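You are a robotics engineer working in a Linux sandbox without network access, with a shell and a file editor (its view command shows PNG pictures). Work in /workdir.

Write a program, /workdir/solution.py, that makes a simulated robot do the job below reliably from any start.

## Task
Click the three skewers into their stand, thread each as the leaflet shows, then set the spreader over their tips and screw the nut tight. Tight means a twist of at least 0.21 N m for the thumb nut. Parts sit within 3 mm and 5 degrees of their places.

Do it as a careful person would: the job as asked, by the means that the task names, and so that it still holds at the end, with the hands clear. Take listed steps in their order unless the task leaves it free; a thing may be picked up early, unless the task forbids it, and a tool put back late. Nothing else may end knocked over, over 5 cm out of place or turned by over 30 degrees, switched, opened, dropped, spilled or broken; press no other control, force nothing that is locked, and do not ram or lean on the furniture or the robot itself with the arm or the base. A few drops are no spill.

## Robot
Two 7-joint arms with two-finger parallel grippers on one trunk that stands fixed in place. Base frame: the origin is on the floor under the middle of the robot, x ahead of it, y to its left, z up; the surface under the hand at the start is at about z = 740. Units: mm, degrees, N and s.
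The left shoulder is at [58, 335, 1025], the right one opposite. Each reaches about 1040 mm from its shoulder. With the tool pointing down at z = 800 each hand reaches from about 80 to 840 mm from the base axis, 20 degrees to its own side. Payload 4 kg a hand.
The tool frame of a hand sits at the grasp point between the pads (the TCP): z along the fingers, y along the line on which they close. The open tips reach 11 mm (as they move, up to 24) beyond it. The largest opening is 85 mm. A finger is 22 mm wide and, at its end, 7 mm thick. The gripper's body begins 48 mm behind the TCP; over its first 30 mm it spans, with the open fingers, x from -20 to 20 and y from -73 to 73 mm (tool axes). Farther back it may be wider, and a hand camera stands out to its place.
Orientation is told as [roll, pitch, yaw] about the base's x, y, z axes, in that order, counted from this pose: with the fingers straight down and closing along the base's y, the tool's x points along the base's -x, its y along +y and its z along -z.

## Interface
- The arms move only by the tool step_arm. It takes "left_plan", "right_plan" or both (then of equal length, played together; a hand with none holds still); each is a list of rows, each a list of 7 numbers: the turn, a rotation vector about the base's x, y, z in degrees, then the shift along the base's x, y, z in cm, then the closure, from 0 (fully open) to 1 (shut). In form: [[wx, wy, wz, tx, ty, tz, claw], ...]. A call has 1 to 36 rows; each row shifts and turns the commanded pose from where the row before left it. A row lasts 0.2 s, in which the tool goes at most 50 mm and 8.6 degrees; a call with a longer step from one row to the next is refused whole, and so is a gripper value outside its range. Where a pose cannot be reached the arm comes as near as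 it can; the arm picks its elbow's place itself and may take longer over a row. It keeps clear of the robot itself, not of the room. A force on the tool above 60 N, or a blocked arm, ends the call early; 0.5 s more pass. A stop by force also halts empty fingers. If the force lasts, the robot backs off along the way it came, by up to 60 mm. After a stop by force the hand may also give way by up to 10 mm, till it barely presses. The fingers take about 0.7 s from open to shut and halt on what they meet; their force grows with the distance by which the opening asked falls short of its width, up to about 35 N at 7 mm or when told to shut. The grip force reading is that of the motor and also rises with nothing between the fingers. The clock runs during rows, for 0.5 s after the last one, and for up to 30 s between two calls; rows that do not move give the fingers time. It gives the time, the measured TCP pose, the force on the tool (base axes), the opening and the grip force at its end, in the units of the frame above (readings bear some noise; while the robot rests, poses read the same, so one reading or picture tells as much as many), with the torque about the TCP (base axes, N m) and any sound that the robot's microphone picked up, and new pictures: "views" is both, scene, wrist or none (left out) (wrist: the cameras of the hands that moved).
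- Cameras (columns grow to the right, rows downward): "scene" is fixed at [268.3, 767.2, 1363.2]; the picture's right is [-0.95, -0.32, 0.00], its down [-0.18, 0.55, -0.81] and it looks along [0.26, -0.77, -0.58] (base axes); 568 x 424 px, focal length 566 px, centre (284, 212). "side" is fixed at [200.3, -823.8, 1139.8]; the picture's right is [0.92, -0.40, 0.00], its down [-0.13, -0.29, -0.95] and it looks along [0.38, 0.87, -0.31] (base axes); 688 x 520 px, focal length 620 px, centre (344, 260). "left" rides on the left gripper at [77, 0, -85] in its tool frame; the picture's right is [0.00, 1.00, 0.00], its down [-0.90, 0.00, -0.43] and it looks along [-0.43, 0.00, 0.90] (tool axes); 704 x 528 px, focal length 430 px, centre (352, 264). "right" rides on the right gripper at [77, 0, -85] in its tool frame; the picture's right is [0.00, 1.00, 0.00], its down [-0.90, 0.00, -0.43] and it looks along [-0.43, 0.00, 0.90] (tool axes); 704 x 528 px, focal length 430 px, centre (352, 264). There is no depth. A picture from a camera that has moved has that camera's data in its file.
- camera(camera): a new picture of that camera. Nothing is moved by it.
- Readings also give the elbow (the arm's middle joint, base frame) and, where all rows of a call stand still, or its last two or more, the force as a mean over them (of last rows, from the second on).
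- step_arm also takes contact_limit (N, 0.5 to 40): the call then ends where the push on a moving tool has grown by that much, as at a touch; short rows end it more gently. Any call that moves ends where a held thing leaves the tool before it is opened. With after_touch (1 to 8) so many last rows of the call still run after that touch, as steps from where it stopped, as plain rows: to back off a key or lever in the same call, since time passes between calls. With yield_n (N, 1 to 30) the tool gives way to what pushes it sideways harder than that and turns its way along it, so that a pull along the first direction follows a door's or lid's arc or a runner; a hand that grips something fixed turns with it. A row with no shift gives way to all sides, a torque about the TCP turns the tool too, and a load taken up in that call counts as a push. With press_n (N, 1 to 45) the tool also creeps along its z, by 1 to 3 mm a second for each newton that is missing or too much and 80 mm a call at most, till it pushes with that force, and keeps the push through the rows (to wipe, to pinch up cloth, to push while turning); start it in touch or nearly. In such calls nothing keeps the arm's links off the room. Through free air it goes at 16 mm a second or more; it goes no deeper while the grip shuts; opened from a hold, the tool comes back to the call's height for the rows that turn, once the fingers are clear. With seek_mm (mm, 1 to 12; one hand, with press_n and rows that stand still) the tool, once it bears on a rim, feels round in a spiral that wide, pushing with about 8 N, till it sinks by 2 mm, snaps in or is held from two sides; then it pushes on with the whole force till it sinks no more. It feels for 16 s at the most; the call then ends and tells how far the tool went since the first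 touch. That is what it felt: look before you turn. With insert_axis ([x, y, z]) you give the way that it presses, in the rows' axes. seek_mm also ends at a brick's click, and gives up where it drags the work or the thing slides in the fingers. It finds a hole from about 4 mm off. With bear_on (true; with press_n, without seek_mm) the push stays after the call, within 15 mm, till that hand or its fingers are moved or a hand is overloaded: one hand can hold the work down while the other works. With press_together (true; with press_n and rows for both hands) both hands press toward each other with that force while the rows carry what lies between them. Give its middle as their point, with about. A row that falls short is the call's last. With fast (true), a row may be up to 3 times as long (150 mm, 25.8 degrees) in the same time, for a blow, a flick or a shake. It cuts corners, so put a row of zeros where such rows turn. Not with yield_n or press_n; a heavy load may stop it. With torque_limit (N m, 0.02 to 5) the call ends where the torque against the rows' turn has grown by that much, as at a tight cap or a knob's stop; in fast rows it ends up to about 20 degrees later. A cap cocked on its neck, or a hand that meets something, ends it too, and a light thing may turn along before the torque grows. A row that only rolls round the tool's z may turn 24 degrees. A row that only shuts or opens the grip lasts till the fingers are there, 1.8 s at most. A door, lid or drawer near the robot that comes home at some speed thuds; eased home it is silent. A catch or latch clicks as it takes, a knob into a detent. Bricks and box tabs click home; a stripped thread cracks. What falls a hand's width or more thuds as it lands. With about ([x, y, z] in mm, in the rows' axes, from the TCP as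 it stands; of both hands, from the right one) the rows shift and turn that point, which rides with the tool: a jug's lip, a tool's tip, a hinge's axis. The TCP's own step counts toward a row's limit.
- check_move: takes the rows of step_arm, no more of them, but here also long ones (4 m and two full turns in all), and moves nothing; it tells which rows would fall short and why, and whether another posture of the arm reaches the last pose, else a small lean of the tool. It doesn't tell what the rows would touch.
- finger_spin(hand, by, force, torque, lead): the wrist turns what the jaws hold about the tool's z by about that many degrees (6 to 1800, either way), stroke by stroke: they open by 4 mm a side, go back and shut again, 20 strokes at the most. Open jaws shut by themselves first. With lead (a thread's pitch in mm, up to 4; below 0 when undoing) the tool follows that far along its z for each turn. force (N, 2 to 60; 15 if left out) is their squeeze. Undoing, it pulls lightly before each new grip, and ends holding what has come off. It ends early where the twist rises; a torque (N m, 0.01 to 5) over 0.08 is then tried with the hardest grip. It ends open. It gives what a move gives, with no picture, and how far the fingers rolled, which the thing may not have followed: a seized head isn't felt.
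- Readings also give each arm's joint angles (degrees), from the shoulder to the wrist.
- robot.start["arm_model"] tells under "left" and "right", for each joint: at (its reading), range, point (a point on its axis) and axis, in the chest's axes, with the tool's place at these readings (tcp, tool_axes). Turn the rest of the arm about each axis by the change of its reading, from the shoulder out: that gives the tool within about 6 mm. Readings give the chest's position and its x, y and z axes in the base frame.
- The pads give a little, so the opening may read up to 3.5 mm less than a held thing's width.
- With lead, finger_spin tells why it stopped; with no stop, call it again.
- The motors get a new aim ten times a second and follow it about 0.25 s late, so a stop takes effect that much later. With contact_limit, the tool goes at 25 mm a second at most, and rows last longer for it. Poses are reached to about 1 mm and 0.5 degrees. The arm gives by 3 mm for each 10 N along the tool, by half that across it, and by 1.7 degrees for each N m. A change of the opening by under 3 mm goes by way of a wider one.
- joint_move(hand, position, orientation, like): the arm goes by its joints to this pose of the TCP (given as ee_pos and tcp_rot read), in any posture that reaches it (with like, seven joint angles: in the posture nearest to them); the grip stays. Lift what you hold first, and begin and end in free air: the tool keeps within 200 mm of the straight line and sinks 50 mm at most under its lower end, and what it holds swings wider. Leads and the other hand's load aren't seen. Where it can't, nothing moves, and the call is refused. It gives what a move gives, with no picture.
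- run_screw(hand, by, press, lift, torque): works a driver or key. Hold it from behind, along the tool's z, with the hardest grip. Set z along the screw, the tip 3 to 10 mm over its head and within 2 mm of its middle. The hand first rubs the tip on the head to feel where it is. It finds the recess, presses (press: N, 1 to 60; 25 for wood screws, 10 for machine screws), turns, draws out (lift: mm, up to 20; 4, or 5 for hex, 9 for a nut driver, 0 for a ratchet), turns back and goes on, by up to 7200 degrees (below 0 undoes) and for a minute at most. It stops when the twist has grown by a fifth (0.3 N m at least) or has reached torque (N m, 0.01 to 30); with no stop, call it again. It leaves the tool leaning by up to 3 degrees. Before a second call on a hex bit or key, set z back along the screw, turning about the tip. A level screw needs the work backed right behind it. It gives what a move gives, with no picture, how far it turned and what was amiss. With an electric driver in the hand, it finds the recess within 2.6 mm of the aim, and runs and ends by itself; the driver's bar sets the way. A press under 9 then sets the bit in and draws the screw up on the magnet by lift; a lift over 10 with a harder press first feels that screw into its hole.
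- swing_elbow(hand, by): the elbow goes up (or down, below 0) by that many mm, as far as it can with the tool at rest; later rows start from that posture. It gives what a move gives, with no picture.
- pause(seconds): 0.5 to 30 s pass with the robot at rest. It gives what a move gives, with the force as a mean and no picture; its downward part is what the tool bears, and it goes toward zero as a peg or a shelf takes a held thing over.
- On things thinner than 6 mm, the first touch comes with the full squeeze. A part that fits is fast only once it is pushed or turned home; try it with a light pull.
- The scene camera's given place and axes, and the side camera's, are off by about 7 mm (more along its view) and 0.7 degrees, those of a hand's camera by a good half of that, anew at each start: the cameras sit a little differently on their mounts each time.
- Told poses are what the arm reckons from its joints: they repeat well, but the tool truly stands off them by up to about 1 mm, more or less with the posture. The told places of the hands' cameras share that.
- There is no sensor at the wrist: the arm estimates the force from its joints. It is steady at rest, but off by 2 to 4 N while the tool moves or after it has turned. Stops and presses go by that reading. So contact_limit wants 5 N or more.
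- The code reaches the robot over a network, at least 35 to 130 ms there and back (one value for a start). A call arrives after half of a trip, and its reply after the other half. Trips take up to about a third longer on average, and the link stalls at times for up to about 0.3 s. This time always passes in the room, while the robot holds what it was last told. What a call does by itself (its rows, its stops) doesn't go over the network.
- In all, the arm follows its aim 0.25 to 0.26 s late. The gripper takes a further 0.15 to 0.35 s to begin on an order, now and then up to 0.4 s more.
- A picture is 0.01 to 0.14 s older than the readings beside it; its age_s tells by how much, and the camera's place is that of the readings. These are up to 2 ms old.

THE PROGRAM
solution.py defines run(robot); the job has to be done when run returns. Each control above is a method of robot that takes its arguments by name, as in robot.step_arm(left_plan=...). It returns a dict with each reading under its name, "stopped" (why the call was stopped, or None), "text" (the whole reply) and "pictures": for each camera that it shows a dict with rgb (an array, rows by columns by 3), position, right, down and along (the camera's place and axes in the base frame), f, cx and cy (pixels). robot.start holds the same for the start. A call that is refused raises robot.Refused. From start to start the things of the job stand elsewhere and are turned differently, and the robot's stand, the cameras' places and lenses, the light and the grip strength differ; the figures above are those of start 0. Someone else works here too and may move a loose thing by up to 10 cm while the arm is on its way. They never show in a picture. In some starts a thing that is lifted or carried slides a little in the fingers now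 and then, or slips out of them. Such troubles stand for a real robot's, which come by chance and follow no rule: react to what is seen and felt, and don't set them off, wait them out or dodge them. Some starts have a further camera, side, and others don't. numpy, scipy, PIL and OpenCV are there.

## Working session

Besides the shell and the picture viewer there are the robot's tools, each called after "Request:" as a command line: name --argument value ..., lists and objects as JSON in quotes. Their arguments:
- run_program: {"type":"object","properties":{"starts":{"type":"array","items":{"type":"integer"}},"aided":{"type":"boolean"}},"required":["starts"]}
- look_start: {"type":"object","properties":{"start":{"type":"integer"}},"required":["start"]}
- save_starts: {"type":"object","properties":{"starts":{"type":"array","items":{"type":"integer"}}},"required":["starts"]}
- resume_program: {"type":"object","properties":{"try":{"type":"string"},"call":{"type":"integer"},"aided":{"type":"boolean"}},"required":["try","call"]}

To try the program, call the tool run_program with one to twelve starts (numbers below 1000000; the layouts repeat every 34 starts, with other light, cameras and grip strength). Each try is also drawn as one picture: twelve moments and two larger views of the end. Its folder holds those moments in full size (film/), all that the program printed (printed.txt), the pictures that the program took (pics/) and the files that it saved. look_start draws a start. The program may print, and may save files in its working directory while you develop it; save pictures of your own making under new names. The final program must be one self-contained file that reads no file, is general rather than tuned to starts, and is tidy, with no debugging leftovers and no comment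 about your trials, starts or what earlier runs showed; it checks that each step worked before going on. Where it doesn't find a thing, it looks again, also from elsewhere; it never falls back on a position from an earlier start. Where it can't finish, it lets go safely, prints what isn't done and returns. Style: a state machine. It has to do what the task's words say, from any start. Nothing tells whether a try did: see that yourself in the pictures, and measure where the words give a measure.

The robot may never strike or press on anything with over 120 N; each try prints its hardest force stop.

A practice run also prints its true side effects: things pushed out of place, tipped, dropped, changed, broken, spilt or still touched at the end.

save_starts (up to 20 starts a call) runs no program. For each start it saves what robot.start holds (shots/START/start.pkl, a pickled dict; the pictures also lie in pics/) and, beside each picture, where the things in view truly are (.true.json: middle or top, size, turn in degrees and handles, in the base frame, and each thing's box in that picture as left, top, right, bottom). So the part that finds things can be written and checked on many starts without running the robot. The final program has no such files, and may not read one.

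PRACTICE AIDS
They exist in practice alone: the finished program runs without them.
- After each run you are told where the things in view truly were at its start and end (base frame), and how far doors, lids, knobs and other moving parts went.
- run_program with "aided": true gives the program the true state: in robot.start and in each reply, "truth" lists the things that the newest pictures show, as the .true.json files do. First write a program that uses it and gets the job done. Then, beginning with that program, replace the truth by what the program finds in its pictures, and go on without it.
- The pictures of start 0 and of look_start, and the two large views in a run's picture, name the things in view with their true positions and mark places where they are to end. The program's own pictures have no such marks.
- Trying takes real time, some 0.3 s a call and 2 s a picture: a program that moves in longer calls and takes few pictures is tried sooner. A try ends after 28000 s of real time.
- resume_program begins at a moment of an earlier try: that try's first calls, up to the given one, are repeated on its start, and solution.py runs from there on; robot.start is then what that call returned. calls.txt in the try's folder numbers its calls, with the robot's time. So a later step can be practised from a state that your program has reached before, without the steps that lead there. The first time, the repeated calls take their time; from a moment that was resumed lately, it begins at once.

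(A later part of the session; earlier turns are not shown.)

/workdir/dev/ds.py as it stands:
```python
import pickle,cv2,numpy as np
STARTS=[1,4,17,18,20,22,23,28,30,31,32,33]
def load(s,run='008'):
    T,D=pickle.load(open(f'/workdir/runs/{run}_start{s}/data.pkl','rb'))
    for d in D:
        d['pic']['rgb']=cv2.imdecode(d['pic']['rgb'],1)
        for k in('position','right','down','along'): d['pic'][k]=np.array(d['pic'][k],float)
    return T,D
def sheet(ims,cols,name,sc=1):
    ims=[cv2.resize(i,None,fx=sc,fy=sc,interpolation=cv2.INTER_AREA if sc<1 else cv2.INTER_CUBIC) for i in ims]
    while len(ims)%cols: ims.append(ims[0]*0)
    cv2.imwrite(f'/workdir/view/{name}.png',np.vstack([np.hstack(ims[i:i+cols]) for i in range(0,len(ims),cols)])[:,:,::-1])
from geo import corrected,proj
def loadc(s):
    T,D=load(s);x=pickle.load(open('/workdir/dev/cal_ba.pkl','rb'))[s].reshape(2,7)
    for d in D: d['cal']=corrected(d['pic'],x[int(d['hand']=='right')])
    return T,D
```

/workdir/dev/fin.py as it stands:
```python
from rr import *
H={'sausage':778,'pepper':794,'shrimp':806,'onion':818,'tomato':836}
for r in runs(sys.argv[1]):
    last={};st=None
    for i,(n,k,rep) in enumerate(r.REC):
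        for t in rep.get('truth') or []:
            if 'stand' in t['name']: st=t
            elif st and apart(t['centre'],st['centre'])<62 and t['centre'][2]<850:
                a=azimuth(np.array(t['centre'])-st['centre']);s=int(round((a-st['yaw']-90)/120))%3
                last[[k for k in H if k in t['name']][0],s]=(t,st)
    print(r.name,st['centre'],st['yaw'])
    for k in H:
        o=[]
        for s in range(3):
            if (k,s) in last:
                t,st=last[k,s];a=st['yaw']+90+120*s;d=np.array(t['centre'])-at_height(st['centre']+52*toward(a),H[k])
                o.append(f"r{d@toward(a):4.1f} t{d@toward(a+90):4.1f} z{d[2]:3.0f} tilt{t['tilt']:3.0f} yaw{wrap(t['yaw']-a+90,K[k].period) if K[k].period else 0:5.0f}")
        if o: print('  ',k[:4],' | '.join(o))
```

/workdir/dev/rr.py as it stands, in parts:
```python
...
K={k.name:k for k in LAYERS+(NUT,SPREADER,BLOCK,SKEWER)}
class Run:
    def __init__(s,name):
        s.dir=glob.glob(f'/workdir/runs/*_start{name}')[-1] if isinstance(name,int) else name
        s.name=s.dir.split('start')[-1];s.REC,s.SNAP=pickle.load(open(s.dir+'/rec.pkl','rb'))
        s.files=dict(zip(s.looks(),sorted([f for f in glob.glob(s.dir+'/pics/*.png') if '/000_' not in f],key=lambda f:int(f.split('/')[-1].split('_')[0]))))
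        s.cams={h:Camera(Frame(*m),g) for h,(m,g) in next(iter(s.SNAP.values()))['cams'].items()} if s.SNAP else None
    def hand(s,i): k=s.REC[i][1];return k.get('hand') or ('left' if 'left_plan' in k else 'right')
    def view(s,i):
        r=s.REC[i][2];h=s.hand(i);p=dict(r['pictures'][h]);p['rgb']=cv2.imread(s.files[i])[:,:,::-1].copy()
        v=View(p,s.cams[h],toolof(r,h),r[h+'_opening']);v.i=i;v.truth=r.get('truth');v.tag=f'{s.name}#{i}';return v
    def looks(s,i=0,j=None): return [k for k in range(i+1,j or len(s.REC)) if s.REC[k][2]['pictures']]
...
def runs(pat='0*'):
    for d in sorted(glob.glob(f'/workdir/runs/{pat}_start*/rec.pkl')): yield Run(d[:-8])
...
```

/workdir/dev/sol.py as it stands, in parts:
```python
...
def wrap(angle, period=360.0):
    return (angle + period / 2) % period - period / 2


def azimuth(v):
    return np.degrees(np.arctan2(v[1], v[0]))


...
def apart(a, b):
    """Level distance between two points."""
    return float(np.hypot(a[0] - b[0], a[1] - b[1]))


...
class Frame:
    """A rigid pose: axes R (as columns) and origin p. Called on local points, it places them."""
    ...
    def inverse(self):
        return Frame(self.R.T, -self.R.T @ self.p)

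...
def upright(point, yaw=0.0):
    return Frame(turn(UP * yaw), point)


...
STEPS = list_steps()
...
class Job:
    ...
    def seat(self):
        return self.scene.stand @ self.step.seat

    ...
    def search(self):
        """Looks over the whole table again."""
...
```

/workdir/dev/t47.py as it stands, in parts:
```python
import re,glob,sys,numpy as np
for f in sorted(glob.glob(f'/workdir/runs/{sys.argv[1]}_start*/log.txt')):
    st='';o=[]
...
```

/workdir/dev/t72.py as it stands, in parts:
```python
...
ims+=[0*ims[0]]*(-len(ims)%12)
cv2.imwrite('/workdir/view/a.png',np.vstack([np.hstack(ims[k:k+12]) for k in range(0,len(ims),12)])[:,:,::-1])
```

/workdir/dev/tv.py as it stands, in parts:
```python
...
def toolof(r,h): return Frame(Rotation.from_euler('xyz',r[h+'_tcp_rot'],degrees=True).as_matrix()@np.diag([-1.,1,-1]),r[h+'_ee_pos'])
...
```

```bash
cd /workdir; ls runs/019_start390 runs/019_start390/film | head -40; ls runs/019_start390/pics | tail -5; tail -12 runs/019_start390/calls.txt | cut -c1-260; cat runs/019_start390/pics/$(ls runs/019_start390/pics | grep json | tail -1) | head -c 600
```

```text
runs/019_start390:
calls.txt
film
film.png
pics
printed.txt
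solution.py

runs/019_start390/film:
00_0s.png
01_35s.png
02_86s.png
03_127s.png
04_184s.png
05_262s.png
06_327s.png
07_451s.png
08_642s.png
09_849s.png
10_966s.png
11_1119s.png
417_right.png
424_right.json
424_right.png
437_left.json
437_left.png
374 901.4 s step_arm
375 903.8 s step_arm
376 905.4 s step_arm
377 966.5 s finger_spin
378 1038.7 s finger_spin
379 1091.8 s finger_spin
380 1103.9 s finger_spin
381 1104.7 s step_arm
382 1108.3 s step_arm
383 1112.8 s step_arm
384 1114.0 s step_arm
385 1119.0 s step_arm
{"position": [538.3, 340.8, 1095.5], "right": [0.9849, 0.1729, 0.0011], "down": [0.131, -0.7507, 0.6475], "along": [0.1128, -0.6376, -0.7621], "f": 429.9, "cx": 352.0, "cy": 264.0, "age_s": 0.092}
```

```bash
cd /workdir; grep -h "torque=" runs/015_start*/log.txt | cut -c1-420 | tail -8
cat > dev/endsheet.py <<'EOF'
import glob,json,cv2,numpy as np,sys,re
tiles=[]
for d in sorted(glob.glob(f'/workdir/runs/{sys.argv[1]}_start*')):
    f=sorted(glob.glob(d+'/pics/*.png'),key=lambda f:int(f.split('/')[-1].split('_')[0]))[-1]
    im=cv2.imread(f);b,g,r=cv2.GaussianBlur(im,(0,0),2).astype(float).transpose(2,0,1)
    y=cv2.GaussianBlur(np.float32(((g-b)/(g+20)>.3)&((r-g)<.7*(g-b))&(r>g*.95)),(0,0),8);y[:200]=0;y[330:]=0;y[:,:150]=0;y[:,550:]=0
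    v,u=np.unravel_index(y.argmax(),y.shape)
    t=cv2.resize(cv2.getRectSubPix(im,(220,230),(int(u),int(v)+55)),None,fx=1.75,fy=1.75,interpolation=cv2.INTER_CUBIC)
    cv2.putText(t,d.split('start')[-1],(3,18),0,.6,(0,0,255),2);tiles.append(t)
while len(tiles)%4: tiles.append(tiles[0]*0)
cv2.imwrite('/workdir/view/a.png',np.vstack([np.hstack(tiles[i:i+4]) for i in range(0,len(tiles),4)]))
EOF
python dev/endsheet.py 019
```

```text
   #615 1686.3 r n0 by=1080 lead=1.25 torque=0.3 [631.1, -99.7, 918.4] F [2.6, 1.1, -1.1] op 42.9 j [  35   50   32   57  -25   79 -162] {'fingers rolled': '830.0', 'strokes': '6'}
   #616 1758.8 r n0 by=1080 lead=1.25 torque=0.3 [631.2, -99.6, 916.1] F [1.3, 0.9, -0.3] op 42.9 j [  35   49   33   58  -25   77 -161] {'fingers rolled': '900.0', 'strokes': '6'}
   #617 1810.8 r n0 by=1080 lead=1.25 torque=0.3 [630.7, -99.7, 915.8] F [0.0, 0.3, 0.6] op 42.9 j [ 21  47   0  57   0  74 -24] {'stopped': 'the twist at the wrist rose to the torque asked for', 'fingers rolled': '425.0', 'strokes': '5'}
   #618 1822.9 r n0 by=1080 lead=1.25 torque=0.3 [630.9, -99.7, 916.0] F [0.1, 0.3, 0.2] op 42.9 j [ 22  47   0  57   0  74 -26] {'stopped': 'the twist at the wrist rose to the torque asked for', 'fingers rolled': '1.0', 'strokes': '2'}
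   #338 807.7 r n0 by=1080 lead=1.25 torque=0.3 [545.4, 2.0, 917.9] F [-1.3, -0.5, 5.8] op 42.8 j [  49   45   31   65  -23   74 -159] {'fingers rolled': '860.0', 'strokes': '6'}
   #339 880.3 r n0 by=1080 lead=1.25 torque=0.3 [545.3, 2.0, 915.7] F [-2.3, -2.5, 4.0] op 42.8 j [  49   46   32   66  -23   74 -159] {'fingers rolled': '900.0', 'strokes': '6'}
   #340 931.1 r n0 by=1080 lead=1.25 torque=0.3 [544.9, 2.0, 915.3] F [-0.5, 0.8, -0.9] op 42.8 j [ 29  44 -10  65   7  71   1] {'stopped': 'the twist at the wrist rose to the torque asked for', 'fingers rolled': '399.0', 'strokes': '5'}
   #341 943.2 r n0 by=1080 lead=1.25 torque=0.3 [545.2, 1.8, 915.4] F [-1.2, -0.3, 0.7] op 42.8 j [29 44 -9 65  6 71 -1] {'stopped': 'the twist at the wrist rose to the torque asked for', 'fingers rolled': '1.0', 'strokes': '2'}
```

View /workdir/view/a.png

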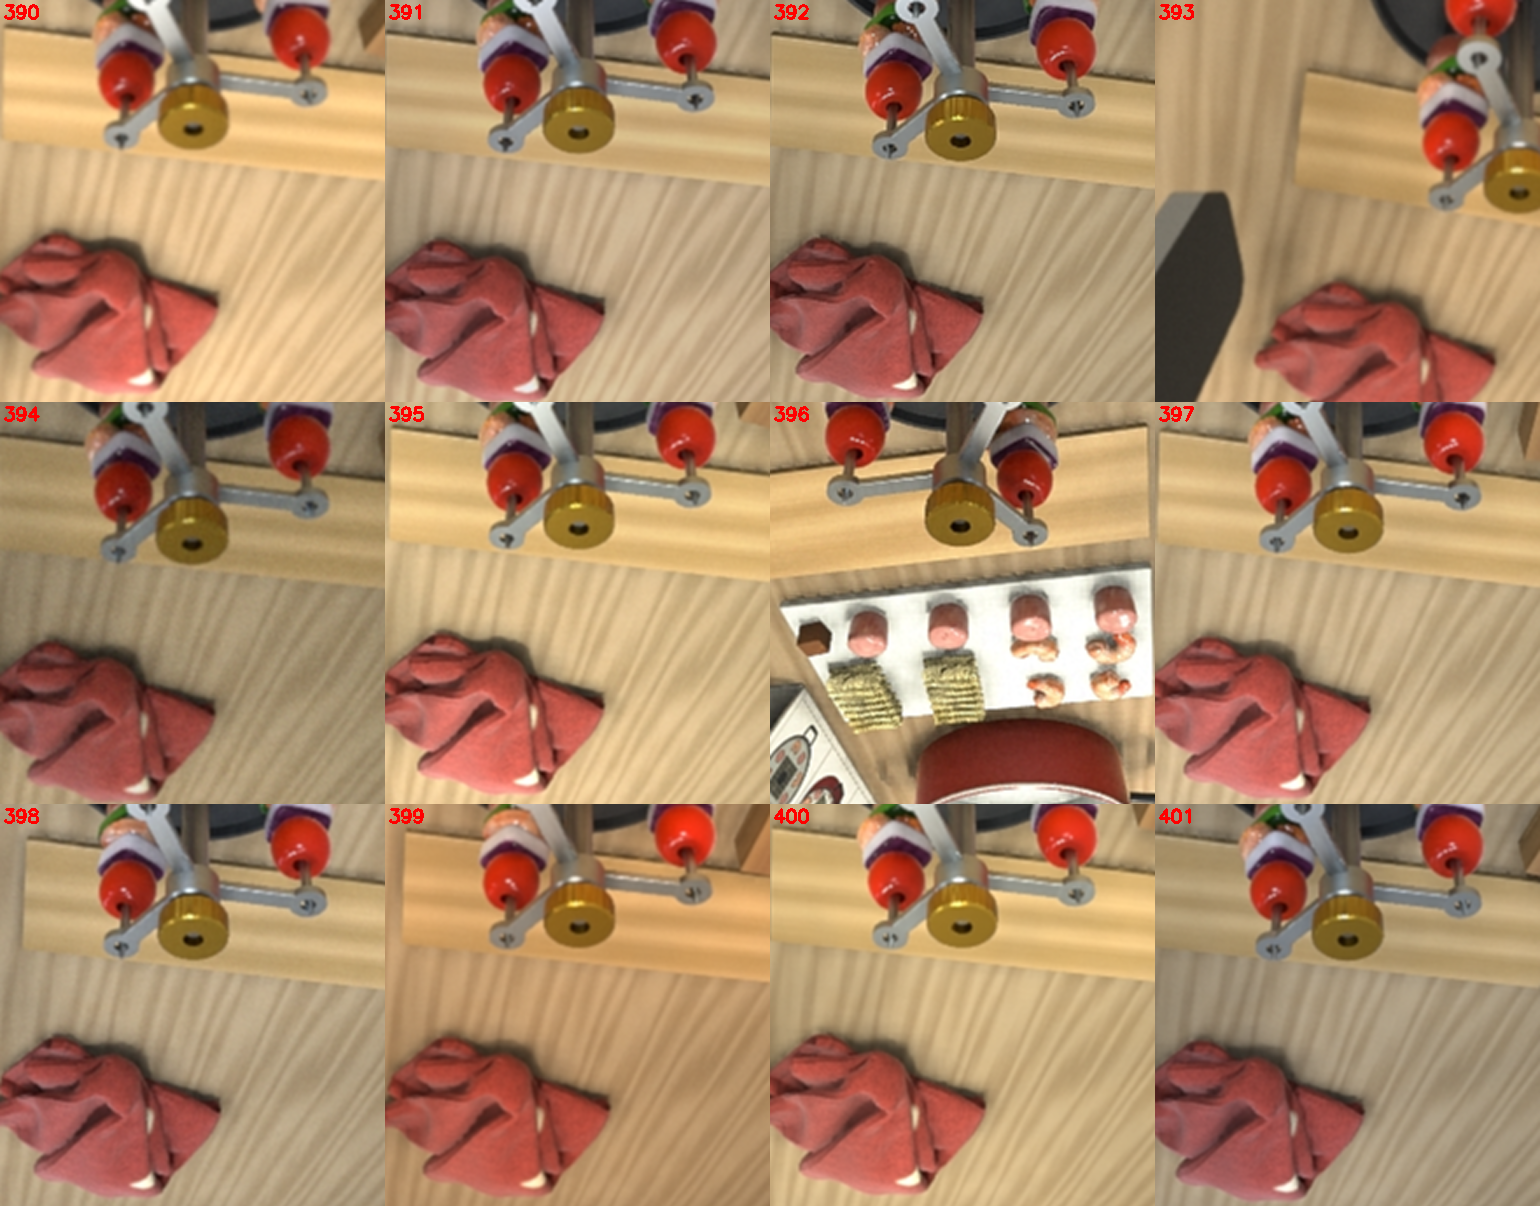

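```bash
cd /workdir; sed -i 's/im=cv2.imread(f);/im=cv2.imread(f)[::-1,::-1].copy();/; s/(220,230),(int(u),int(v)+55)),None,fx=1.75,fy=1.75/(220,200),(352,300)),None,fx=1.45,fy=1.45/' dev/endsheet.py; python dev/endsheet.py 019; cd runs; grep -A14 -m1 "^== align \[9" 015_start*/log.txt | grep -v "track_stand" | head -30 | cut -c14-330
```

```text
log.txt:== align [9 shrimp] cpu 49
log.txt-  placing cost 0.91 [633.6  53.5 831.1] yaw -179.7 lean 10.0 to 0
log.txt-   #178 405.7 r n3 views=wrist [632.2, 53.4, 935.1] F [-0.4, 0.5, -0.2] op 40.0 j [ 36  52   1  45   4  74 -36] 
log.txt-  measure_held: from shrimp [632.3  53.4 918.6] yaw -89.7 lean 0.1 TRUE curled shrimp[636.0, 53.0, 917.0]y-90.0t0 -> [634.1  54.1 918.6] yaw -91.0 lean 0.1 | fits ([634.1  54.1 918.6] yaw -91.0 lean 0.1 s0.92) ([634.2  54.  918.7] yaw -90.8 lean 1.3 s0.91)
log.txt-   #179 407.8 r n2 [630.0, 50.3, 935.5] F [-0.9, 0.7, -2.2] op 40.0 j [ 36  51   1  46   4  73 -35] 
log.txt-== align [9 shrimp] cpu 50
log.txt-  placing cost 0.80 [630.   50.1 831.1] yaw -178.4 lean 10.0 to 2
log.txt-   #180 409.0 r n3 views=wrist [630.0, 50.2, 935.3] F [-0.9, 1.6, -1.7] op 40.0 j [ 36  51   1  46   4  73 -35] 
log.txt-  measure_held: from shrimp [631.9  50.9 918.8] yaw -90.0 lean 0.1 TRUE curled shrimp[634.0, 50.0, 917.0]y-89.0t0 -> [632.   50.8 918.8] yaw -90.7 lean 0.1 | fits ([632.   50.8 918.8] yaw -90.7 lean 0.1 s0.91) ([632.1  50.8 919.3] yaw -89.9 lean 2.0 s0.89)
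log.txt-   #181 410.9 r n1 [630.0, 50.3, 935.3] F [-1.1, 1.6, -1.7] op 40.0 j [ 36  51   1  46   5  73 -34] 
log.txt-== thread [9 shrimp] cpu 51
log.txt-  placing cost 0.76 [629.8  50.3 831.1] yaw -177.7 lean 10.0 to 2
log.txt-   #182 415.7 r n21 contact_limit=8 [630.7, 50.3, 829.9] F [-0.2, -1.0, 2.5] op 40.0 j [ 36  56   1  56   5  59 -36] 

log.txt:== align [9 shrimp] cpu 52
log.txt-  placing cost 0.20 [683.1 101.3 831.1] yaw -179.8 lean 10.0 to 0
log.txt-   #179 411.2 l n3 views=wrist [684.0, 101.2, 934.1] F [0.2, -0.4, -0.8] op 40.0 j [ 21  46  -1  56   5  66 -23] 
log.txt-  measure_held: from shrimp [684.3 101.2 917.6] yaw -90.1 lean 0.4 TRUE curled shrimp[687.0, 100.0, 916.0]y-90.0t0 -> [684.8 101.7 917.6] yaw -92.1 lean 0.4 | fits ([684.8 101.7 917.6] yaw -92.1 lean 0.4 s0.87) ([684.9 101.7 917.6] yaw -90.7 lean 2.3 s0.88)
log.txt-   #180 413.1 l n2 [681.9, 102.1, 935.9] F [-0.3, 0.1, -1.2] op 40.0 j [ 21  47   0  55   4  68 -25] 
log.txt-== thread [9 shrimp] cpu 53
log.txt-  placing cost 0.23 [681.9 101.4 831.1] yaw -177.8 lean 10.0 to 2
log.txt-   #181 417.9 l n21 contact_limit=8 [682.1, 101.5, 831.0] F [-1.0, -0.4, -0.6] op 40.0 j [ 21  52   0  64   5  54 -26] 
log.txt-   #182 419.2 l n1 [682.1, 101.5, 830.8] F [-0.8, 0.3, -0.6] op 50.4 j [ 21  52   0  64   5  54 -26] 
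log.txt-== check [9 shrimp] cpu 53
log.txt-   #183 420.4 l n3 [681.5, 101.3, 934.8] F [-0.4, -0.9, -0.6] op 50.4 j [ 21  47   0  55   4  68 -25] 
log.txt-   #184 422.2 l n3 views=wrist [681.7, 101.1, 935.2] F [-0.1, -1.0, -0.5] op 85.1 j [ 21  47   0  55   4  68 -25] 
log.txt-  find_seated: from [682.6 101.9 805.5] yaw -89.8 lean 0.0 TRUE green pepper s[683.0, 99.0, 794.0]y-82.0t0 curled shrimp[684.0, 101.0, 806.0]y-87.0t0 -> [51.2  1.3 66.9] yaw -85.6 lean 0.2 | fits ([630.6 101.6 739.8] yaw 0.2 lean 0.0 s0.62) ([630.6 101.6 739.9] yaw 0.2 lean 0.0 s0.62) ([630.6 101.6 739.8] ya
log.txt-== choose [10 shrimp] cpu 54

log.txt:== align [9 shrimp] cpu 66
```

View /workdir/view/a.png

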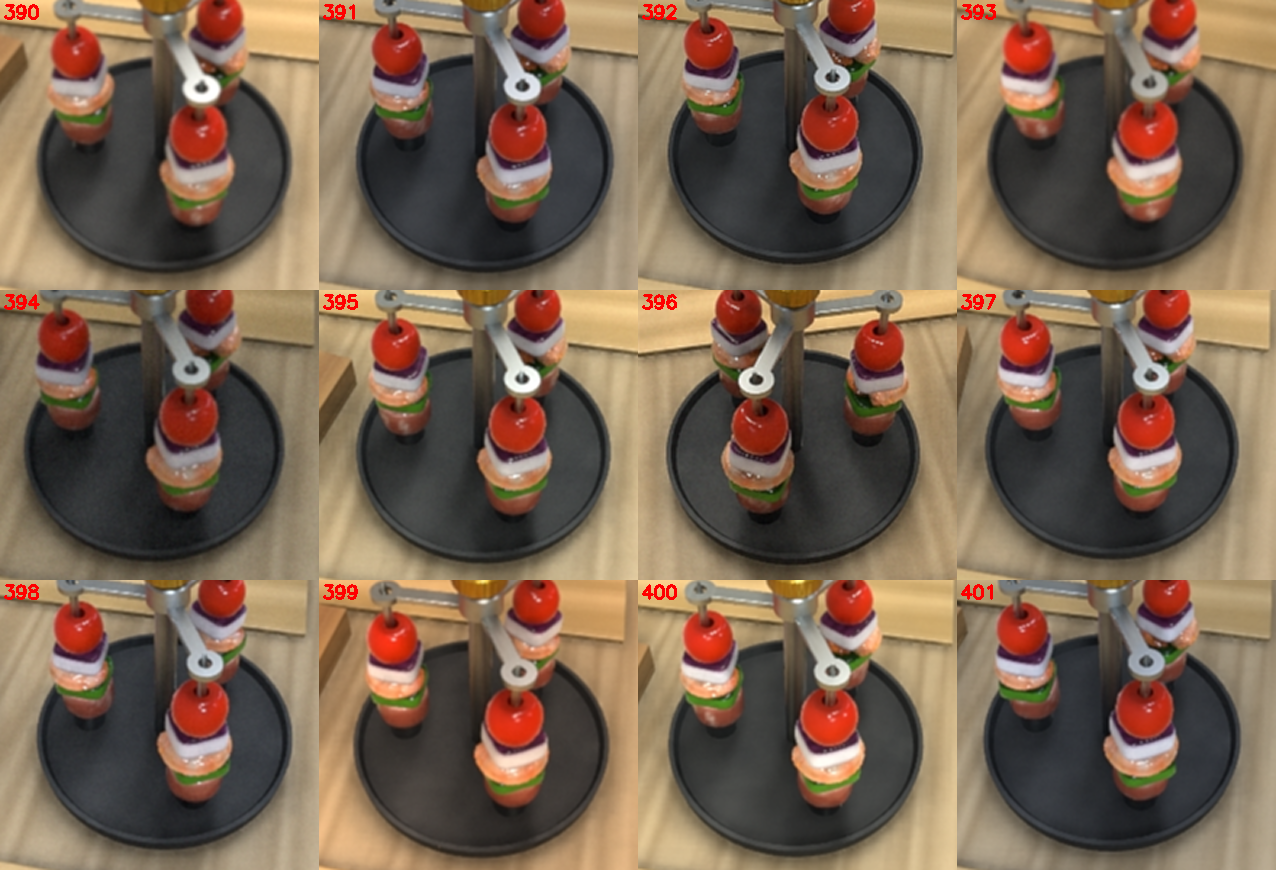

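```bash
cd /workdir/dev; cat > t85.py <<'EOF'
# yaw history of every non-round piece
from rr import *
import re
rows=collections.defaultdict(list)
for pat in sys.argv[1].split(','):
  for r in runs(pat):
    txt=open(r.dir+'/log.txt').read()
    blocks=re.split(r'^== ',txt,flags=re.M)
    hist=collections.defaultdict(list);st=None
    for i,(n,k,rep) in enumerate(r.REC):
        for t in rep.get('truth') or []:
            if 'stand' in t['name']: st=t
            elif st and 40<apart(t['centre'],st['centre'])<62 and 785<t['centre'][2]<850:
                a=azimuth(np.array(t['centre'])-st['centre']);s=int(round((a-st['yaw']-90)/120))%3
                k=[k for k in K if k in t['name']][0]
                if K[k].period: hist[k,s].append((i,wrap(t['yaw']-st['yaw']-120*s,K[k].period),t['tilt']))
    for j,b in enumerate(blocks):
        m=re.match(r'thread \[(\d+) (pepper|shrimp|onion)',b)
        if not m or not blocks[j+1].startswith('check'): continue
        n,k=int(m[1]),m[2];s=n%3;P=K[k].period
        pl=re.search(r'placing cost (\S+) \[.*? (\S+) *\] yaw (\S+) lean (\S+)',b)
        h=re.search(r'measure_held: .*TRUE .*?\]y(\S+?)t\d+.* -> .*? yaw (\S+)',blocks[j-1])
        f=re.search(r'find_seated: .* -> \[.*?\] yaw (\S+) lean \S+ .*\| fits',blocks[j+1])
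        H=hist[k,s]
        if not H or not h: continue
        sn=[sn for (c,nm),sn in r.SNAP.items() if nm=='check' and sn['n']==n]
        if not sn: continue
        c=[c for (c,nm),sn in r.SNAP.items() if nm=='check' and sn['n']==n][-1];sn=sn[-1]
        held=toolof(r.REC[c-1][2],sn['side'])@Frame(*sn['hold']).inverse();seat=Frame(*sn['stand'])@STEPS[n].seat
        aim=wrap(held.yaw-seat.yaw,P);eh=wrap(float(h[1])-float(h[2]),P)
        rows[k].append((r.name,s,sn['side'][0],held.p[2]-seat.p[2],float(pl[4]),aim,eh,wrap(H[0][1]-aim-eh,P),wrap(H[-1][1]-H[0][1],P),H[-1][1],wrap(float(f[1])-STEPS[n].seat.yaw-H[0][1],P) if f else 99,H[-1][2]))
for k,R in rows.items():
    A=np.array([x[3:] for x in R]);print(k,len(R),' drop lean aim inhand fall later final seenerr')
    print('  median',np.median(A,0).round(1),'\n  abs50',np.median(abs(A),0).round(1),'\n  abs90',np.percentile(abs(A),90,0).round(1),'\n  >5:',(abs(A)>5).mean(0).round(2))
    if sys.argv[2:]:
      for x in R:
        if abs(x[9])>5: print('    ',*x[:3],np.round(x[3:]).astype(int))
pickle.dump(rows,open('yaw.pkl','wb'))
EOF
python t85.py 009,012,015 1
```

```text
pepper 78  drop lean aim inhand fall later final seenerr
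  median [17.2 10.   0.  -0.6 -0.1  0.  -1.   0.9  0. ] 
  abs50 [17.2 10.   0.1  0.6  0.4  1.   1.   1.1  0. ] 
  abs90 [27.2 20.   0.3  1.4  1.   3.   3.  99.   0. ] 
  >5: [0.94 0.68 0.   0.   0.   0.03 0.03 0.24 0.  ]
     198 1 l [20  0  0  0  1  5  6 99  0]
     309 0 l [16 10  0 -1  1  8  8  7  0]
shrimp 75  drop lean aim inhand fall later final seenerr
  median [ 7.8 10.   0.   0.9  0.  -1.  -1.   1.8  0. ] 
  abs50 [ 7.8 10.   0.2  3.4  0.3  1.   5.   2.1  0. ] 
  abs90 [10.3 19.8 77.9 14.7  1.6  3.6 55.6 99.   0. ] 
  >5: [0.77 0.76 0.15 0.27 0.08 0.04 0.43 0.28 0.01]
     179 0 r [ 8 10  0 21  2  0 23 99  0]
     179 1 l [  8  10   0  -9   0  -1 -10  99   0]
     179 2 r [ 10   0   0 -26  -1  -1 -28  99   0]
     188 0 l [ 9 10  0 22  0 -1 21 99  0]
     188 1 l [   5    8 -135    8    1   -1 -128   99    0]
     188 2 r [ 24  15 120   1   0   9 130  99   0]
     198 0 r [  8  10   0  21 120  -1 140  99   0]
     198 1 r [   9   10  150   -9 -167   -3  -29   99    0]
     198 2 r [ 10   0   0 -26  46   8  28  99   0]
     200 1 r [  8  10   0 -10   0  -2 -12  99   0]
     200 2 r [  8  10   0  -8   1  -4 -11  99   0]
     202 1 r [ 1 49 60 -9  0 -2 49 99  0]
     202 2 r [ 3 18  0 -7 -1 -1 -9 99  0]
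     239 2 r [ 3 16  0 -4  0 -2 -6  2  0]
     252 1 r [10  0  0 -2  0 -5 -7 -3  0]
     252 2 r [  7  20 135 163  -1   3 -60 175 175]
     256 2 r [ 7 10 90  3  0  0 92  0  0]
     260 2 r [ 1 20  0 -4  0 -5 -9 -2  0]
     266 1 l [ 8 10  0  3 -8 -1 -6 10  0]
     268 0 r [   5   12 -150   -3   -1    1 -153    1    0]
     271 2 r [ 1 17  0 -5  0 -2 -7  2  0]
     309 2 r [ 2 16  0 -5  0 -2 -6  1  0]
     311 0 l [ 8 10  0  3  0  5  8  7  0]
     311 1 l [   9    8 -135    1    0   -2 -137   -2    0]
     313 2 r [ 8 10  0  6 -1  1  6  4  0]
     316 1 r [ 8 10  0  9  0 -1  8  1  0]
     317 1 l [ 1 16  0 -4  0 -2 -6  2  0]
     321 0 l [ 8 10  0  4  0  1  6  2  0]
     322 2 r [  0  16   0  -4  -7  -1 -13   2   0]
     327 1 l [ 6  4  0 -2  0 -4 -6  0  0]
     327 2 r [ 1 18  0 -6  0 -2 -7  2  0]
     330 2 r [ 10   0 135   2   0  -1 136   0   0]
onion 74  drop lean aim inhand fall later final seenerr
  median [ 0.1 10.   0.  -1.   0.   0.   0.   1.3  5. ] 
  abs50 [ 0.3 10.   0.1  1.3  0.4  1.   1.   1.4  5. ] 
  abs90 [ 8.1 20.   0.2  2.3  2.2  1.   3.  99.   6. ] 
  >5: [0.12 0.82 0.   0.   0.01 0.   0.01 0.22 0.2 ]
     179 2 r [ 0 10  0  0  5  1  6 99  5]
```

```bash
cd /workdir/dev; python fin.py 015 | grep -E "onio|toma|^3" | cut -c1-130 | head -40; python - <<'EOF'
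from rr import *
r=next(runs('015'))
T=[t for n,k,rep in r.REC for t in rep.get('truth') or [] if 'onion' in t['name']]
print(T[0]);print(T[-1])
T=[t for n,k,rep in r.REC for t in rep.get('truth') or [] if 'shrimp' in t['name']]
print(T[0]);print(T[-1])
EOF
```

```text
306 [581.0, 50.0, 817.0] -90.0
   onio r-1.0 t-0.0 z  0 tilt  5 yaw   -1 | r-0.0 t 0.0 z  0 tilt  5 yaw   -2 | r-0.0 t-0.0 z -1 tilt  6 yaw    2
   toma r 0.0 t 0.0 z  0 tilt  5 yaw    0 | r-0.0 t 0.0 z  0 tilt  5 yaw    0 | r-0.0 t-0.0 z  0 tilt  6 yaw    0
309 [631.0, 100.0, 817.0] -90.0
   onio r 0.0 t 0.0 z  0 tilt  5 yaw   -1 | r-0.0 t 0.0 z  0 tilt  6 yaw   -3 | r-0.9 t-0.5 z  0 tilt  5 yaw    1
   toma r 0.0 t 0.0 z  0 tilt  5 yaw    0 | r-0.0 t 0.0 z  0 tilt  6 yaw    0 | r-0.5 t 0.8 z  0 tilt  5 yaw    0
311 [640.0, 51.0, 817.0] -95.0
   onio r 0.2 t-0.4 z  0 tilt  5 yaw    0 | r-0.1 t 0.1 z -1 tilt  5 yaw   -1 | r-0.4 t-0.5 z  0 tilt  5 yaw    1
   toma r-0.8 t-0.5 z  0 tilt  5 yaw    0 | r 0.3 t 1.0 z  0 tilt  5 yaw    0 | r-0.1 t 0.9 z  0 tilt  5 yaw    0
313 [581.0, 50.0, 817.0] -90.0
   onio r-1.0 t-0.0 z  0 tilt  5 yaw    0 | r-0.0 t 0.0 z -1 tilt  6 yaw   -1 | r-0.0 t-0.0 z -1 tilt  5 yaw    2
   toma r-1.0 t-0.0 z  0 tilt  5 yaw    0 | r-0.0 t 0.0 z  0 tilt  6 yaw    0 | r-0.9 t-0.5 z  0 tilt  5 yaw    0
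316 [581.0, 50.0, 817.0] -90.0
   onio r 1.0 t-1.0 z  0 tilt  5 yaw   -2 | r-0.5 t-0.8 z  0 tilt  5 yaw   -3 | r-0.0 t-0.0 z  0 tilt  5 yaw   -1
   toma r 0.0 t-1.0 z  0 tilt  5 yaw    0 | r-0.5 t-0.8 z  0 tilt  5 yaw    0 | r-0.0 t-0.0 z  0 tilt  5 yaw    0
317 [581.0, 0.0, 817.0] -90.0
   onio r-1.0 t-0.0 z  0 tilt  5 yaw    0 | r-0.0 t 0.0 z  0 tilt  4 yaw    0 | r-1.4 t 0.3 z -1 tilt  5 yaw   -1
   toma r 0.0 t 1.0 z  0 tilt  5 yaw    0 | r-0.0 t 0.0 z  0 tilt  4 yaw    0 | r-0.5 t 0.8 z  0 tilt  5 yaw    0
321 [631.0, 0.0, 817.0] -90.0
   onio r 0.0 t 1.0 z  0 tilt  5 yaw    2 | r 1.3 t 0.4 z  0 tilt  5 yaw   -2 | r-0.4 t-1.4 z -1 tilt  6 yaw    2
   toma r-1.0 t-0.0 z  0 tilt  5 yaw    0 | r-0.0 t 0.0 z  0 tilt  5 yaw    0 | r-0.0 t-0.0 z  0 tilt  6 yaw    0
322 [581.0, 100.0, 817.0] -90.0
   onio r 0.0 t 0.0 z  0 tilt  5 yaw    2 | r 1.3 t 0.4 z  0 tilt  5 yaw   -1 | r-0.0 t-0.0 z  0 tilt  5 yaw   -1
   toma r-1.0 t 1.0 z  0 tilt  5 yaw    0 | r 0.5 t 0.9 z  0 tilt  5 yaw    0 | r-0.0 t-0.0 z  0 tilt  5 yaw    0
325 [586.0, -51.0, 817.0] -86.0
   onio r-0.8 t 0.4 z  0 tilt  5 yaw    1 | r-0.1 t-0.0 z -1 tilt  6 yaw    0 | r-0.6 t-0.5 z  0 tilt  5 yaw    1
   toma r-0.8 t 0.4 z  0 tilt  5 yaw    0 | r 0.4 t 0.8 z  0 tilt  6 yaw    0 | r-0.6 t-0.5 z  0 tilt  5 yaw    0
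327 [602.0, 41.0, 817.0] -90.0
   onio r 0.0 t-1.0 z  0 tilt  5 yaw   -1 | r-0.0 t 0.0 z  0 tilt  5 yaw    1 | r-0.5 t 0.8 z -1 tilt  6 yaw    1
   toma r 0.0 t-1.0 z  0 tilt  5 yaw    0 | r-0.9 t 0.5 z  0 tilt  5 yaw    0 | r 0.8 t 0.5 z  0 tilt  6 yaw    0
330 [631.0, -99.0, 817.0] -89.0
   onio r-0.0 t-0.9 z  0 tilt  5 yaw   -2 | r-0.9 t-0.4 z  0 tilt  5 yaw   -2 | r-0.5 t-0.0 z  0 tilt  5 yaw   -1
   toma r-0.0 t-0.9 z  0 tilt  5 yaw    0 | r-0.4 t 0.5 z  0 tilt  5 yaw    0 | r-0.0 t-0.9 z  0 tilt  5 yaw    0
334 [545.0, 2.0, 817.0] -1.0
   onio r 0.0 t-0.1 z -1 tilt  6 yaw    0 | r-0.5 t 0.0 z -1 tilt  5 yaw    2 | r 0.5 t 0.0 z  0 tilt  5 yaw   -3
   toma r 0.0 t-0.1 z  0 tilt  6 yaw    0 | r-0.5 t 0.0 z  0 tilt  5 yaw    0 | r-0.4 t-0.5 z  0 tilt  5 yaw    0
{'name': 'red onion square', 'centre': [817.0, -274.0, 746.0], 'size': [30.0, 30.0, 13.0], 'yaw': 115.0, 'tilt': 0, 'foot_top_z': [740.0, 753.0]}
{'name': 'red onion square', 'centre': [632.0, 50.0, 818.0], 'size': [30.0, 30.0, 13.0], 'yaw': 89.0, 'tilt': 5, 'foot_top_z': [809.0, 826.0]}
{'name': 'curled shrimp', 'centre': [313.0, -33.0, 747.0], 'size': [40.0, 36.0, 13.0], 'yaw': -19.0, 'tilt': 0, 'foot_top_z': [740.0, 753.0]}
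{'name': 'curled shrimp', 'centre': [555.0, 97.0, 806.0], 'size': [40.0, 36.0, 13.0], 'yaw': 25.0, 'tilt': 0, 'foot_top_z': [799.0, 812.0]}
```

```bash
cd /workdir/dev; cat > t86.py <<'EOF'
from rr import *
R=[]
for r in runs('0*'):
    last={};first={};st=None
    for i,(n,k,rep) in enumerate(r.REC):
        for t in rep.get('truth') or []:
            if 'stand' in t['name']: st=t
            elif st and 40<apart(t['centre'],st['centre'])<62 and 785<t['centre'][2]<850:
                a=azimuth(np.array(t['centre'])-st['centre']);s=int(round((a-st['yaw']-90)/120))%3
                k=[k for k in K if k in t['name']][0]
                last[k,s]=t;first.setdefault((k,s),t)
    for s in range(3):
        if all((k,s) in last for k in('shrimp','onion','tomato')):
            sh,on,to=(last[k,s] for k in('shrimp','onion','tomato'))
            F=upright(sh['centre'],sh['yaw']).inverse()
            R.append([*F(on['centre'])[:2],*F(to['centre'])[:2],wrap(on['yaw']-sh['yaw'],90),sh['tilt'],first['onion',s]['tilt'],on['tilt'],to['tilt']])
R=np.array(R);print(len(R))
for t in np.unique(R[:,7]):
    m=R[:,7]==t;print(t,m.sum(),R[m].mean(0).round(2),R[m].std(0).round(1))
print(R[R[:,7]<5].round(1))
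print(R[abs(R[:,4])>15].round(1))
print(collections.Counter(R[:,6]))
EOF
python t86.py
```

```text
108
4.0 9 [-0.33 -1.84 -0.32 -2.28  1.89  0.    0.56  4.    3.78] [ 0.7  1.1  0.8  0.7 12.6  0.   0.8  0.   0.4]
5.0 75 [-0.67 -2.33 -0.9  -2.62  0.81  0.    0.43  5.   14.07] [ 1.   0.8  0.9  0.8 16.   0.   1.1  0.  38.2]
6.0 23 [-1.1  -2.92 -1.42 -3.01  4.52  7.57  0.7   6.    6.  ] [ 1.   1.4  0.8  1.8 14.6 35.5  1.   0.   0. ]
175.0 1 [  0.08  -3.16  -0.21  -4.12 -45.     0.   179.   175.     5.  ] [0. 0. 0. 0. 0. 0. 0. 0. 0.]
[[-0.9 -1.1 -0.6 -3.1 36.   0.   1.   4.   4. ]
 [ 0.9 -2.1  0.9 -2.1 -6.   0.   0.   4.   4. ]
 [ 0.9 -2.   0.9 -2.  -2.   0.   2.   4.   4. ]
 [ 0.   0.  -0.4 -1.4 -4.   0.   2.   4.   3. ]
 [-1.1 -2.  -0.1 -2.   1.   0.   0.   4.   4. ]
 [-0.9 -4.4 -0.3 -3.6 -8.   0.   0.   4.   4. ]
 [-1.  -1.  -1.1 -2.  -3.   0.   0.   4.   4. ]
 [-0.1 -2.2 -1.5 -2.6 -3.   0.   0.   4.   3. ]
 [-0.8 -1.8 -0.8 -1.8  6.   0.   0.   4.   4. ]]
[[ -1.7  -1.5  -0.7  -1.9 -25.    0.    0.    5.    5. ]
 [ -0.7  -3.1  -0.7  -3.1  34.    0.    0.    5.    5. ]
 [  0.6  -1.3  -0.7  -1.9 -23.    0.    0.    5.    5. ]
 [ -0.9  -1.1  -0.6  -3.1  36.    0.    1.    4.    4. ]
 [  1.4  -3.3   0.3  -4.1 -43.    0.    0.    5.  175. ]
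 [ -0.2  -2.8  -1.6  -2.7  41.    0.    0.    5.    5. ]
 [  0.   -4.   -1.   -5.   30.    0.    0.    6.    6. ]
 [ -0.8  -3.   -0.8  -4.  -32.    0.    2.    6.    6. ]
 [ -1.6  -2.3  -0.6  -2.2  40.    0.    1.    6.    6. ]
 [ -1.4  -2.7  -0.5  -3.1 -28.    0.    0.    5.    5. ]
 [  0.1  -3.2  -0.2  -4.1 -45.    0.  179.  175.    5. ]
 [ -1.2  -2.6  -1.5  -1.7 -43.    0.    0.    5.    5. ]
 [  0.3  -2.2   0.3  -2.2  42.    0.    1.    5.    5. ]
 [ -2.4  -2.1  -2.   -3.  -44.    0.    1.    5.    5. ]
 [ -1.5  -1.6  -1.8  -2.6  43.    0.    0.    5.    5. ]
 [ -0.2  -3.2  -2.2  -3.6  37.    0.    1.    6.    6. ]
 [ -1.6  -2.7  -1.8  -3.7  44.    0.    0.    5.    5. ]
 [ -1.8  -2.2  -0.8  -2.1  34.    0.    1.    5.    5. ]]
Counter({np.float64(0.0): 73, np.float64(1.0): 24, np.float64(2.0): 7, np.float64(8.0): 1, np.float64(3.0): 1, np.float64(179.0): 1, np.float64(4.0): 1})
```

```bash
cd /workdir/dev; cat > t87.py <<'EOF'
from rr import *
for r in list(runs(sys.argv[1]))[:int(sys.argv[2])]:
    H=collections.defaultdict(list);st=None
    for i,(n,k,rep) in enumerate(r.REC):
        for t in rep.get('truth') or []:
            if 'stand' in t['name']: st=t
            elif st and 40<apart(t['centre'],st['centre'])<62 and 785<t['centre'][2]<850:
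                a=azimuth(np.array(t['centre'])-st['centre']);s=int(round((a-st['yaw']-90)/120))%3
                k=[k for k in K if k in t['name']][0]
                if not H[k,s] or H[k,s][-1][1]!=t['tilt']: H[k,s].append((round(rep['time']),t['tilt'],*map(int,t['foot_top_z'])))
    for s in range(3): print(r.name,s,'onion',*H['onion',s],'tomato',*H['tomato',s])
EOF
python t87.py 015 6
```

```text
306 0 onion (518, 0, 813, 826) (519, 6, 809, 826) (619, 5, 810, 826) tomato (617, 1, 833, 858) (619, 4, 823, 850) (813, 5, 822, 850)
306 1 onion (554, 1, 812, 825) (555, 5, 809, 826) (649, 3, 810, 826) (813, 4, 810, 826) (874, 5, 809, 826) tomato (648, 1, 826, 850) (649, 3, 824, 849) (813, 4, 823, 849) (874, 5, 823, 850)
306 2 onion (587, 1, 812, 825) (588, 8, 808, 826) (679, 5, 809, 826) (874, 6, 809, 826) tomato (678, 0, 825, 849) (679, 4, 823, 849) (713, 5, 823, 849) (874, 6, 822, 850)
309 0 onion (525, 0, 812, 825) (526, 5, 810, 826) (630, 3, 810, 825) (700, 4, 810, 826) (848, 5, 810, 826) tomato (629, 0, 825, 849) (630, 2, 824, 849) (848, 5, 822, 850)
309 1 onion (557, 1, 812, 825) (558, 7, 809, 826) (661, 6, 809, 826) tomato (660, 0, 826, 850) (661, 6, 822, 850)
309 2 onion (593, 0, 812, 825) (594, 7, 809, 827) (700, 5, 809, 826) tomato (700, 2, 825, 849) (702, 5, 823, 849)
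311 0 onion (588, 0, 812, 825) (589, 7, 809, 826) (685, 4, 810, 826) (1028, 5, 810, 826) tomato (684, 0, 834, 859) (685, 4, 823, 849) (1028, 5, 823, 850)
311 1 onion (619, 1, 812, 825) (620, 6, 809, 826) (715, 5, 809, 826) tomato (714, 1, 834, 858) (715, 5, 822, 850)
311 2 onion (654, 0, 813, 826) (655, 6, 809, 826) (744, 5, 809, 826) tomato (744, 0, 825, 849) (745, 5, 823, 850)
313 0 onion (528, 0, 821, 834) (529, 5, 810, 826) tomato (620, 0, 834, 858) (621, 4, 823, 850) (724, 5, 823, 850)
313 1 onion (556, 0, 812, 825) (557, 5, 809, 825) (656, 4, 810, 825) (758, 5, 810, 825) (944, 6, 809, 826) tomato (655, 0, 825, 849) (656, 4, 823, 849) (820, 5, 823, 849) (944, 6, 823, 849)
313 2 onion (590, 0, 812, 825) (592, 8, 809, 826) (690, 5, 809, 826) tomato (688, 0, 826, 850) (690, 5, 823, 849)
316 0 onion (605, 0, 812, 825) (607, 7, 809, 826) (704, 5, 810, 826) tomato (703, 1, 832, 857) (704, 5, 823, 850)
316 1 onion (637, 0, 812, 825) (638, 5, 810, 825) (735, 4, 810, 825) (899, 5, 810, 825) tomato (734, 1, 825, 849) (735, 2, 824, 849) (798, 3, 824, 849) (899, 5, 822, 850)
316 2 onion (673, 0, 812, 825) (674, 7, 809, 826) (765, 5, 810, 826) tomato (764, 1, 827, 851) (765, 5, 823, 850)
317 0 onion (640, 2, 811, 825) (641, 5, 809, 826) tomato (732, 1, 825, 850) (733, 5, 823, 849)
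317 1 onion (670, 0, 812, 825) (672, 7, 809, 827) (764, 5, 810, 826) (765, 4, 810, 826) tomato (764, 0, 825, 849) (765, 4, 823, 849)
317 2 onion (703, 1, 812, 826) (704, 5, 809, 826) tomato (793, 0, 825, 849) (794, 5, 823, 849)
```

```bash
cd /workdir/dev; cat tv.py | head -40; cat > t88.py <<'EOF'
# dataset of shrimp views with truth: table / hand / seated
from rr import *
D=[]
def tr(rep,p,d=14):
    T=[t for t in rep.get('truth') or [] if 'shrimp' in t['name'] and np.linalg.norm(np.array(t['centre'])-p)<d];return T[0] if T else None
for r in runs('01*'):
    keys=sorted(r.SNAP,key=lambda k:list(r.SNAP).index(k))
    for j,(c,nm) in enumerate(keys):
        sn=r.SNAP[c,nm]
        if nm!='carry' or sn['load']!='shrimp' or keys[j-1][1]!='take': continue
        names=[k[1] for k in keys[j:j+7]]
        if 'check' not in names or set(names[1:names.index('check')])!={'align','thread'}: continue
        side=sn['side'];hold=Frame(*sn['hold']);ct=keys[j-1][0];cc=keys[j+names.index('check')][0];ca=r.looks(c,cc)[-1];cs=r.looks(cc)[0]
        if not r.REC[ct][2]['pictures'] or r.hand(ct)!=side: continue
        P0=toolof(r.REC[c-1][2],side)@hold.inverse();P1=toolof(r.REC[ca][2],side)@hold.inverse();h2=Frame(*r.SNAP[cc,'check']['hold']);P2=toolof(r.REC[cc][2],side)@h2.inverse()
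        t0,t1,t2=tr(r.REC[ct][2],P0.p),tr(r.REC[ca][2],P1.p),tr(r.REC[cs][2],P2.p,25)
        if not(t0 and t1 and t2): continue
        D.append(dict(dir=r.dir,name=r.name,calls=(ct,ca,cs),P=[(p.R,p.p) for p in(P0,P1,P2)],T=(t0,t1,t2),hold=sn['hold'],h2=(h2.R,h2.p),side=side,n=sn['n'],cc=cc,op=r.REC[ca][2][side+'_opening']))
pickle.dump(D,open('shr.pkl','wb'));print(len(D))
A=[]
for d in D:
    P0,P1,P2=(Frame(*p) for p in d['P']);t0,t1,t2=d['T'];h=Frame(*d['hold']);h2=Frame(*d['h2'])
    if t0['tilt']>3 or t1['tilt']>6: continue
    e0=wrap(t0['yaw']-P0.yaw);e1=wrap(t1['yaw']-P1.yaw);em=wrap(t1['yaw']-(P1@h@h2.inverse()).yaw)
    A.append([round(azimuth(h.R[:,0])),round(np.degrees(np.arcsin(h.R[2,0]))),e0,e1-e0,e1,em,d['op']])
A=np.array(A)
for k in sorted({tuple(a) for a in A[:,:2]}):
    m=(A[:,:2]==k).all(1);print(k,m.sum(),'table,griprot,planned,measured,op mean',A[m,2:].mean(0).round(1),'sd',A[m,2:].std(0).round(1))
EOF
python t88.py
```

```text
from sol import *
import sol,pickle,time
from ds import load,sheet,STARTS
np.set_printoptions(precision=2,suppress=True,linewidth=170)
def told(p):
    u,_,v=np.linalg.svd(np.stack([p['right'],p['down'],p['along']],1));return Frame(u@v,p['position'])
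def toolof(r,h): return Frame(Rotation.from_euler('xyz',r[h+'_tcp_rot'],degrees=True).as_matrix()@np.diag([-1.,1,-1]),r[h+'_ee_pos'])
def views(s,cal=True):
    T,D=load(s);cams={}
    for d in D:
        h=d['hand']
        if h not in cams: cams[h]=Camera(toolof(d['read'],h).inverse()@told(d['pic']))
    f=f'/workdir/dev/cache/cam{s}.pkl'
    import os
    if cal is True and os.path.exists(f): cams=pickle.load(open(f,'rb'));cal=False
    for d in D:
        h=d['hand'];d['view']=View(d['pic'],cams[h],toolof(d['read'],h),d['read'][h+'_opening'])
    if cal:
        for h in cams: assert calibrate(cams[h],[d['view'] for d in D if d['hand']==h and d['tag']=='survey'])
        for d in D: d['view'].develop()
        pickle.dump(cams,open(f,'wb'))
    return T,D,cams
def draw(v,outline,pose,k=1,im=None,col=(0,255,255)):
    if im is None: im=cv2.resize(v.rgb,None,fx=k,fy=k,interpolation=cv2.INTER_CUBIC)
    for P,_,cue in outline(pose.inverse()(v.eye)):
        for u in v.project(pose(P)):
            cv2.circle(im,tuple(np.int32(np.clip(((u+.5)*k-.5)*16,-1e6,1e6))),12,col,-1,cv2.LINE_AA,4)
    return im
def cropat(im,u,n):
    return cv2.getRectSubPix(im,(n,n),(float(round(u[0]))+.5*(n%2==0),float(round(u[1]))+.5*(n%2==0)))
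def tune(model,q,items,free=[3,3,3,.01,.01,5],reach=1.,n=5,least=.3):
    q=np.array(q,float)
    for it in range(n):
        H=np.eye(len(q))*3;g=np.zeros(len(q));E=[]
        for p,V in items:
            m=model(q);f=fit(V,m,p,free,(4,2,1.5,1,.6));E.append(np.r_[f.pose.p-p.p,wrap(f.pose.yaw-p.yaw),f.support])
            if f.support<least: continue
            J=[];Y=[];ms=[model(q+.02*np.eye(len(q))[i]) for i in range(len(q))]
            for v in V:
                e=f.pose.inverse()(v.eye);ps=[x(e) for x in ms]
125
(np.float64(-135.0), np.float64(0.0)) 1 table,griprot,planned,measured,op mean [ 0.2  0.7  0.9 10.3 37.1] sd [0. 0. 0. 0. 0.]
(np.float64(-90.0), np.float64(0.0)) 31 table,griprot,planned,measured,op mean [ 1.2 -0.6  0.6  0.5 39.7] sd [6.7 2.4 7.5 3.6 0.4]
(np.float64(-90.0), np.float64(10.0)) 17 table,griprot,planned,measured,op mean [ 2.1 -0.4  1.7 -2.  39.9] sd [2.2 0.5 2.4 4.1 0.2]
(np.float64(-90.0), np.float64(20.0)) 2 table,griprot,planned,measured,op mean [ 3.8 -0.3  3.5 -4.6 40. ] sd [0.7 0.3 1.  0.9 0. ]
(np.float64(-90.0), np.float64(30.0)) 2 table,griprot,planned,measured,op mean [ 0.1 -0.2 -0.2 21.  39.8] sd [0.7 0.3 1.1 3.  0.2]
(np.float64(-75.0), np.float64(0.0)) 1 table,griprot,planned,measured,op mean [-1.1 -1.1 -2.2 -3.3 39.2] sd [0. 0. 0. 0. 0.]
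(np.float64(-75.0), np.float64(10.0)) 1 table,griprot,planned,measured,op mean [ 1.   0.5  1.5 -4.9 39.3] sd [0. 0. 0. 0. 0.]
(np.float64(-60.0), np.float64(0.0)) 1 table,griprot,planned,measured,op mean [ 0.6 -0.4  0.2 -0.1 39.6] sd [0. 0. 0. 0. 0.]
(np.float64(-45.0), np.float64(0.0)) 1 table,griprot,planned,measured,op mean [-0.  -1.9 -1.9 -1.3 38. ] sd [0. 0. 0. 0. 0.]
(np.float64(60.0), np.float64(10.0)) 1 table,griprot,planned,measured,op mean [-0.4 -0.2 -0.6  8.7 38.2] sd [0. 0. 0. 0. 0.]
(np.float64(90.0), np.float64(0.0)) 13 table,griprot,planned,measured,op mean [ 0.7 -0.1  0.6  2.  40. ] sd [0.7 0.7 1.  0.4 0.1]
(np.float64(90.0), np.float64(10.0)) 40 table,griprot,planned,measured,op mean [ 0.2 -0.3 -0.1  2.6 40. ] sd [0.4 1.2 1.3 1.1 0.1]
(np.float64(90.0), np.float64(20.0)) 3 table,griprot,planned,measured,op mean [-0.8  0.  -0.8  3.4 40. ] sd [0.3 0.3 0.1 0.7 0. ]
(np.float64(120.0), np.float64(10.0)) 1 table,griprot,planned,measured,op mean [ 0.4 -0.5 -0.1  2.6 39.6] sd [0. 0. 0. 0. 0.]
(np.float64(135.0), np.float64(0.0)) 1 table,griprot,planned,measured,op mean [ 0.9 -1.9 -1.   2.  38. ] sd [0. 0. 0. 0. 0.]
```

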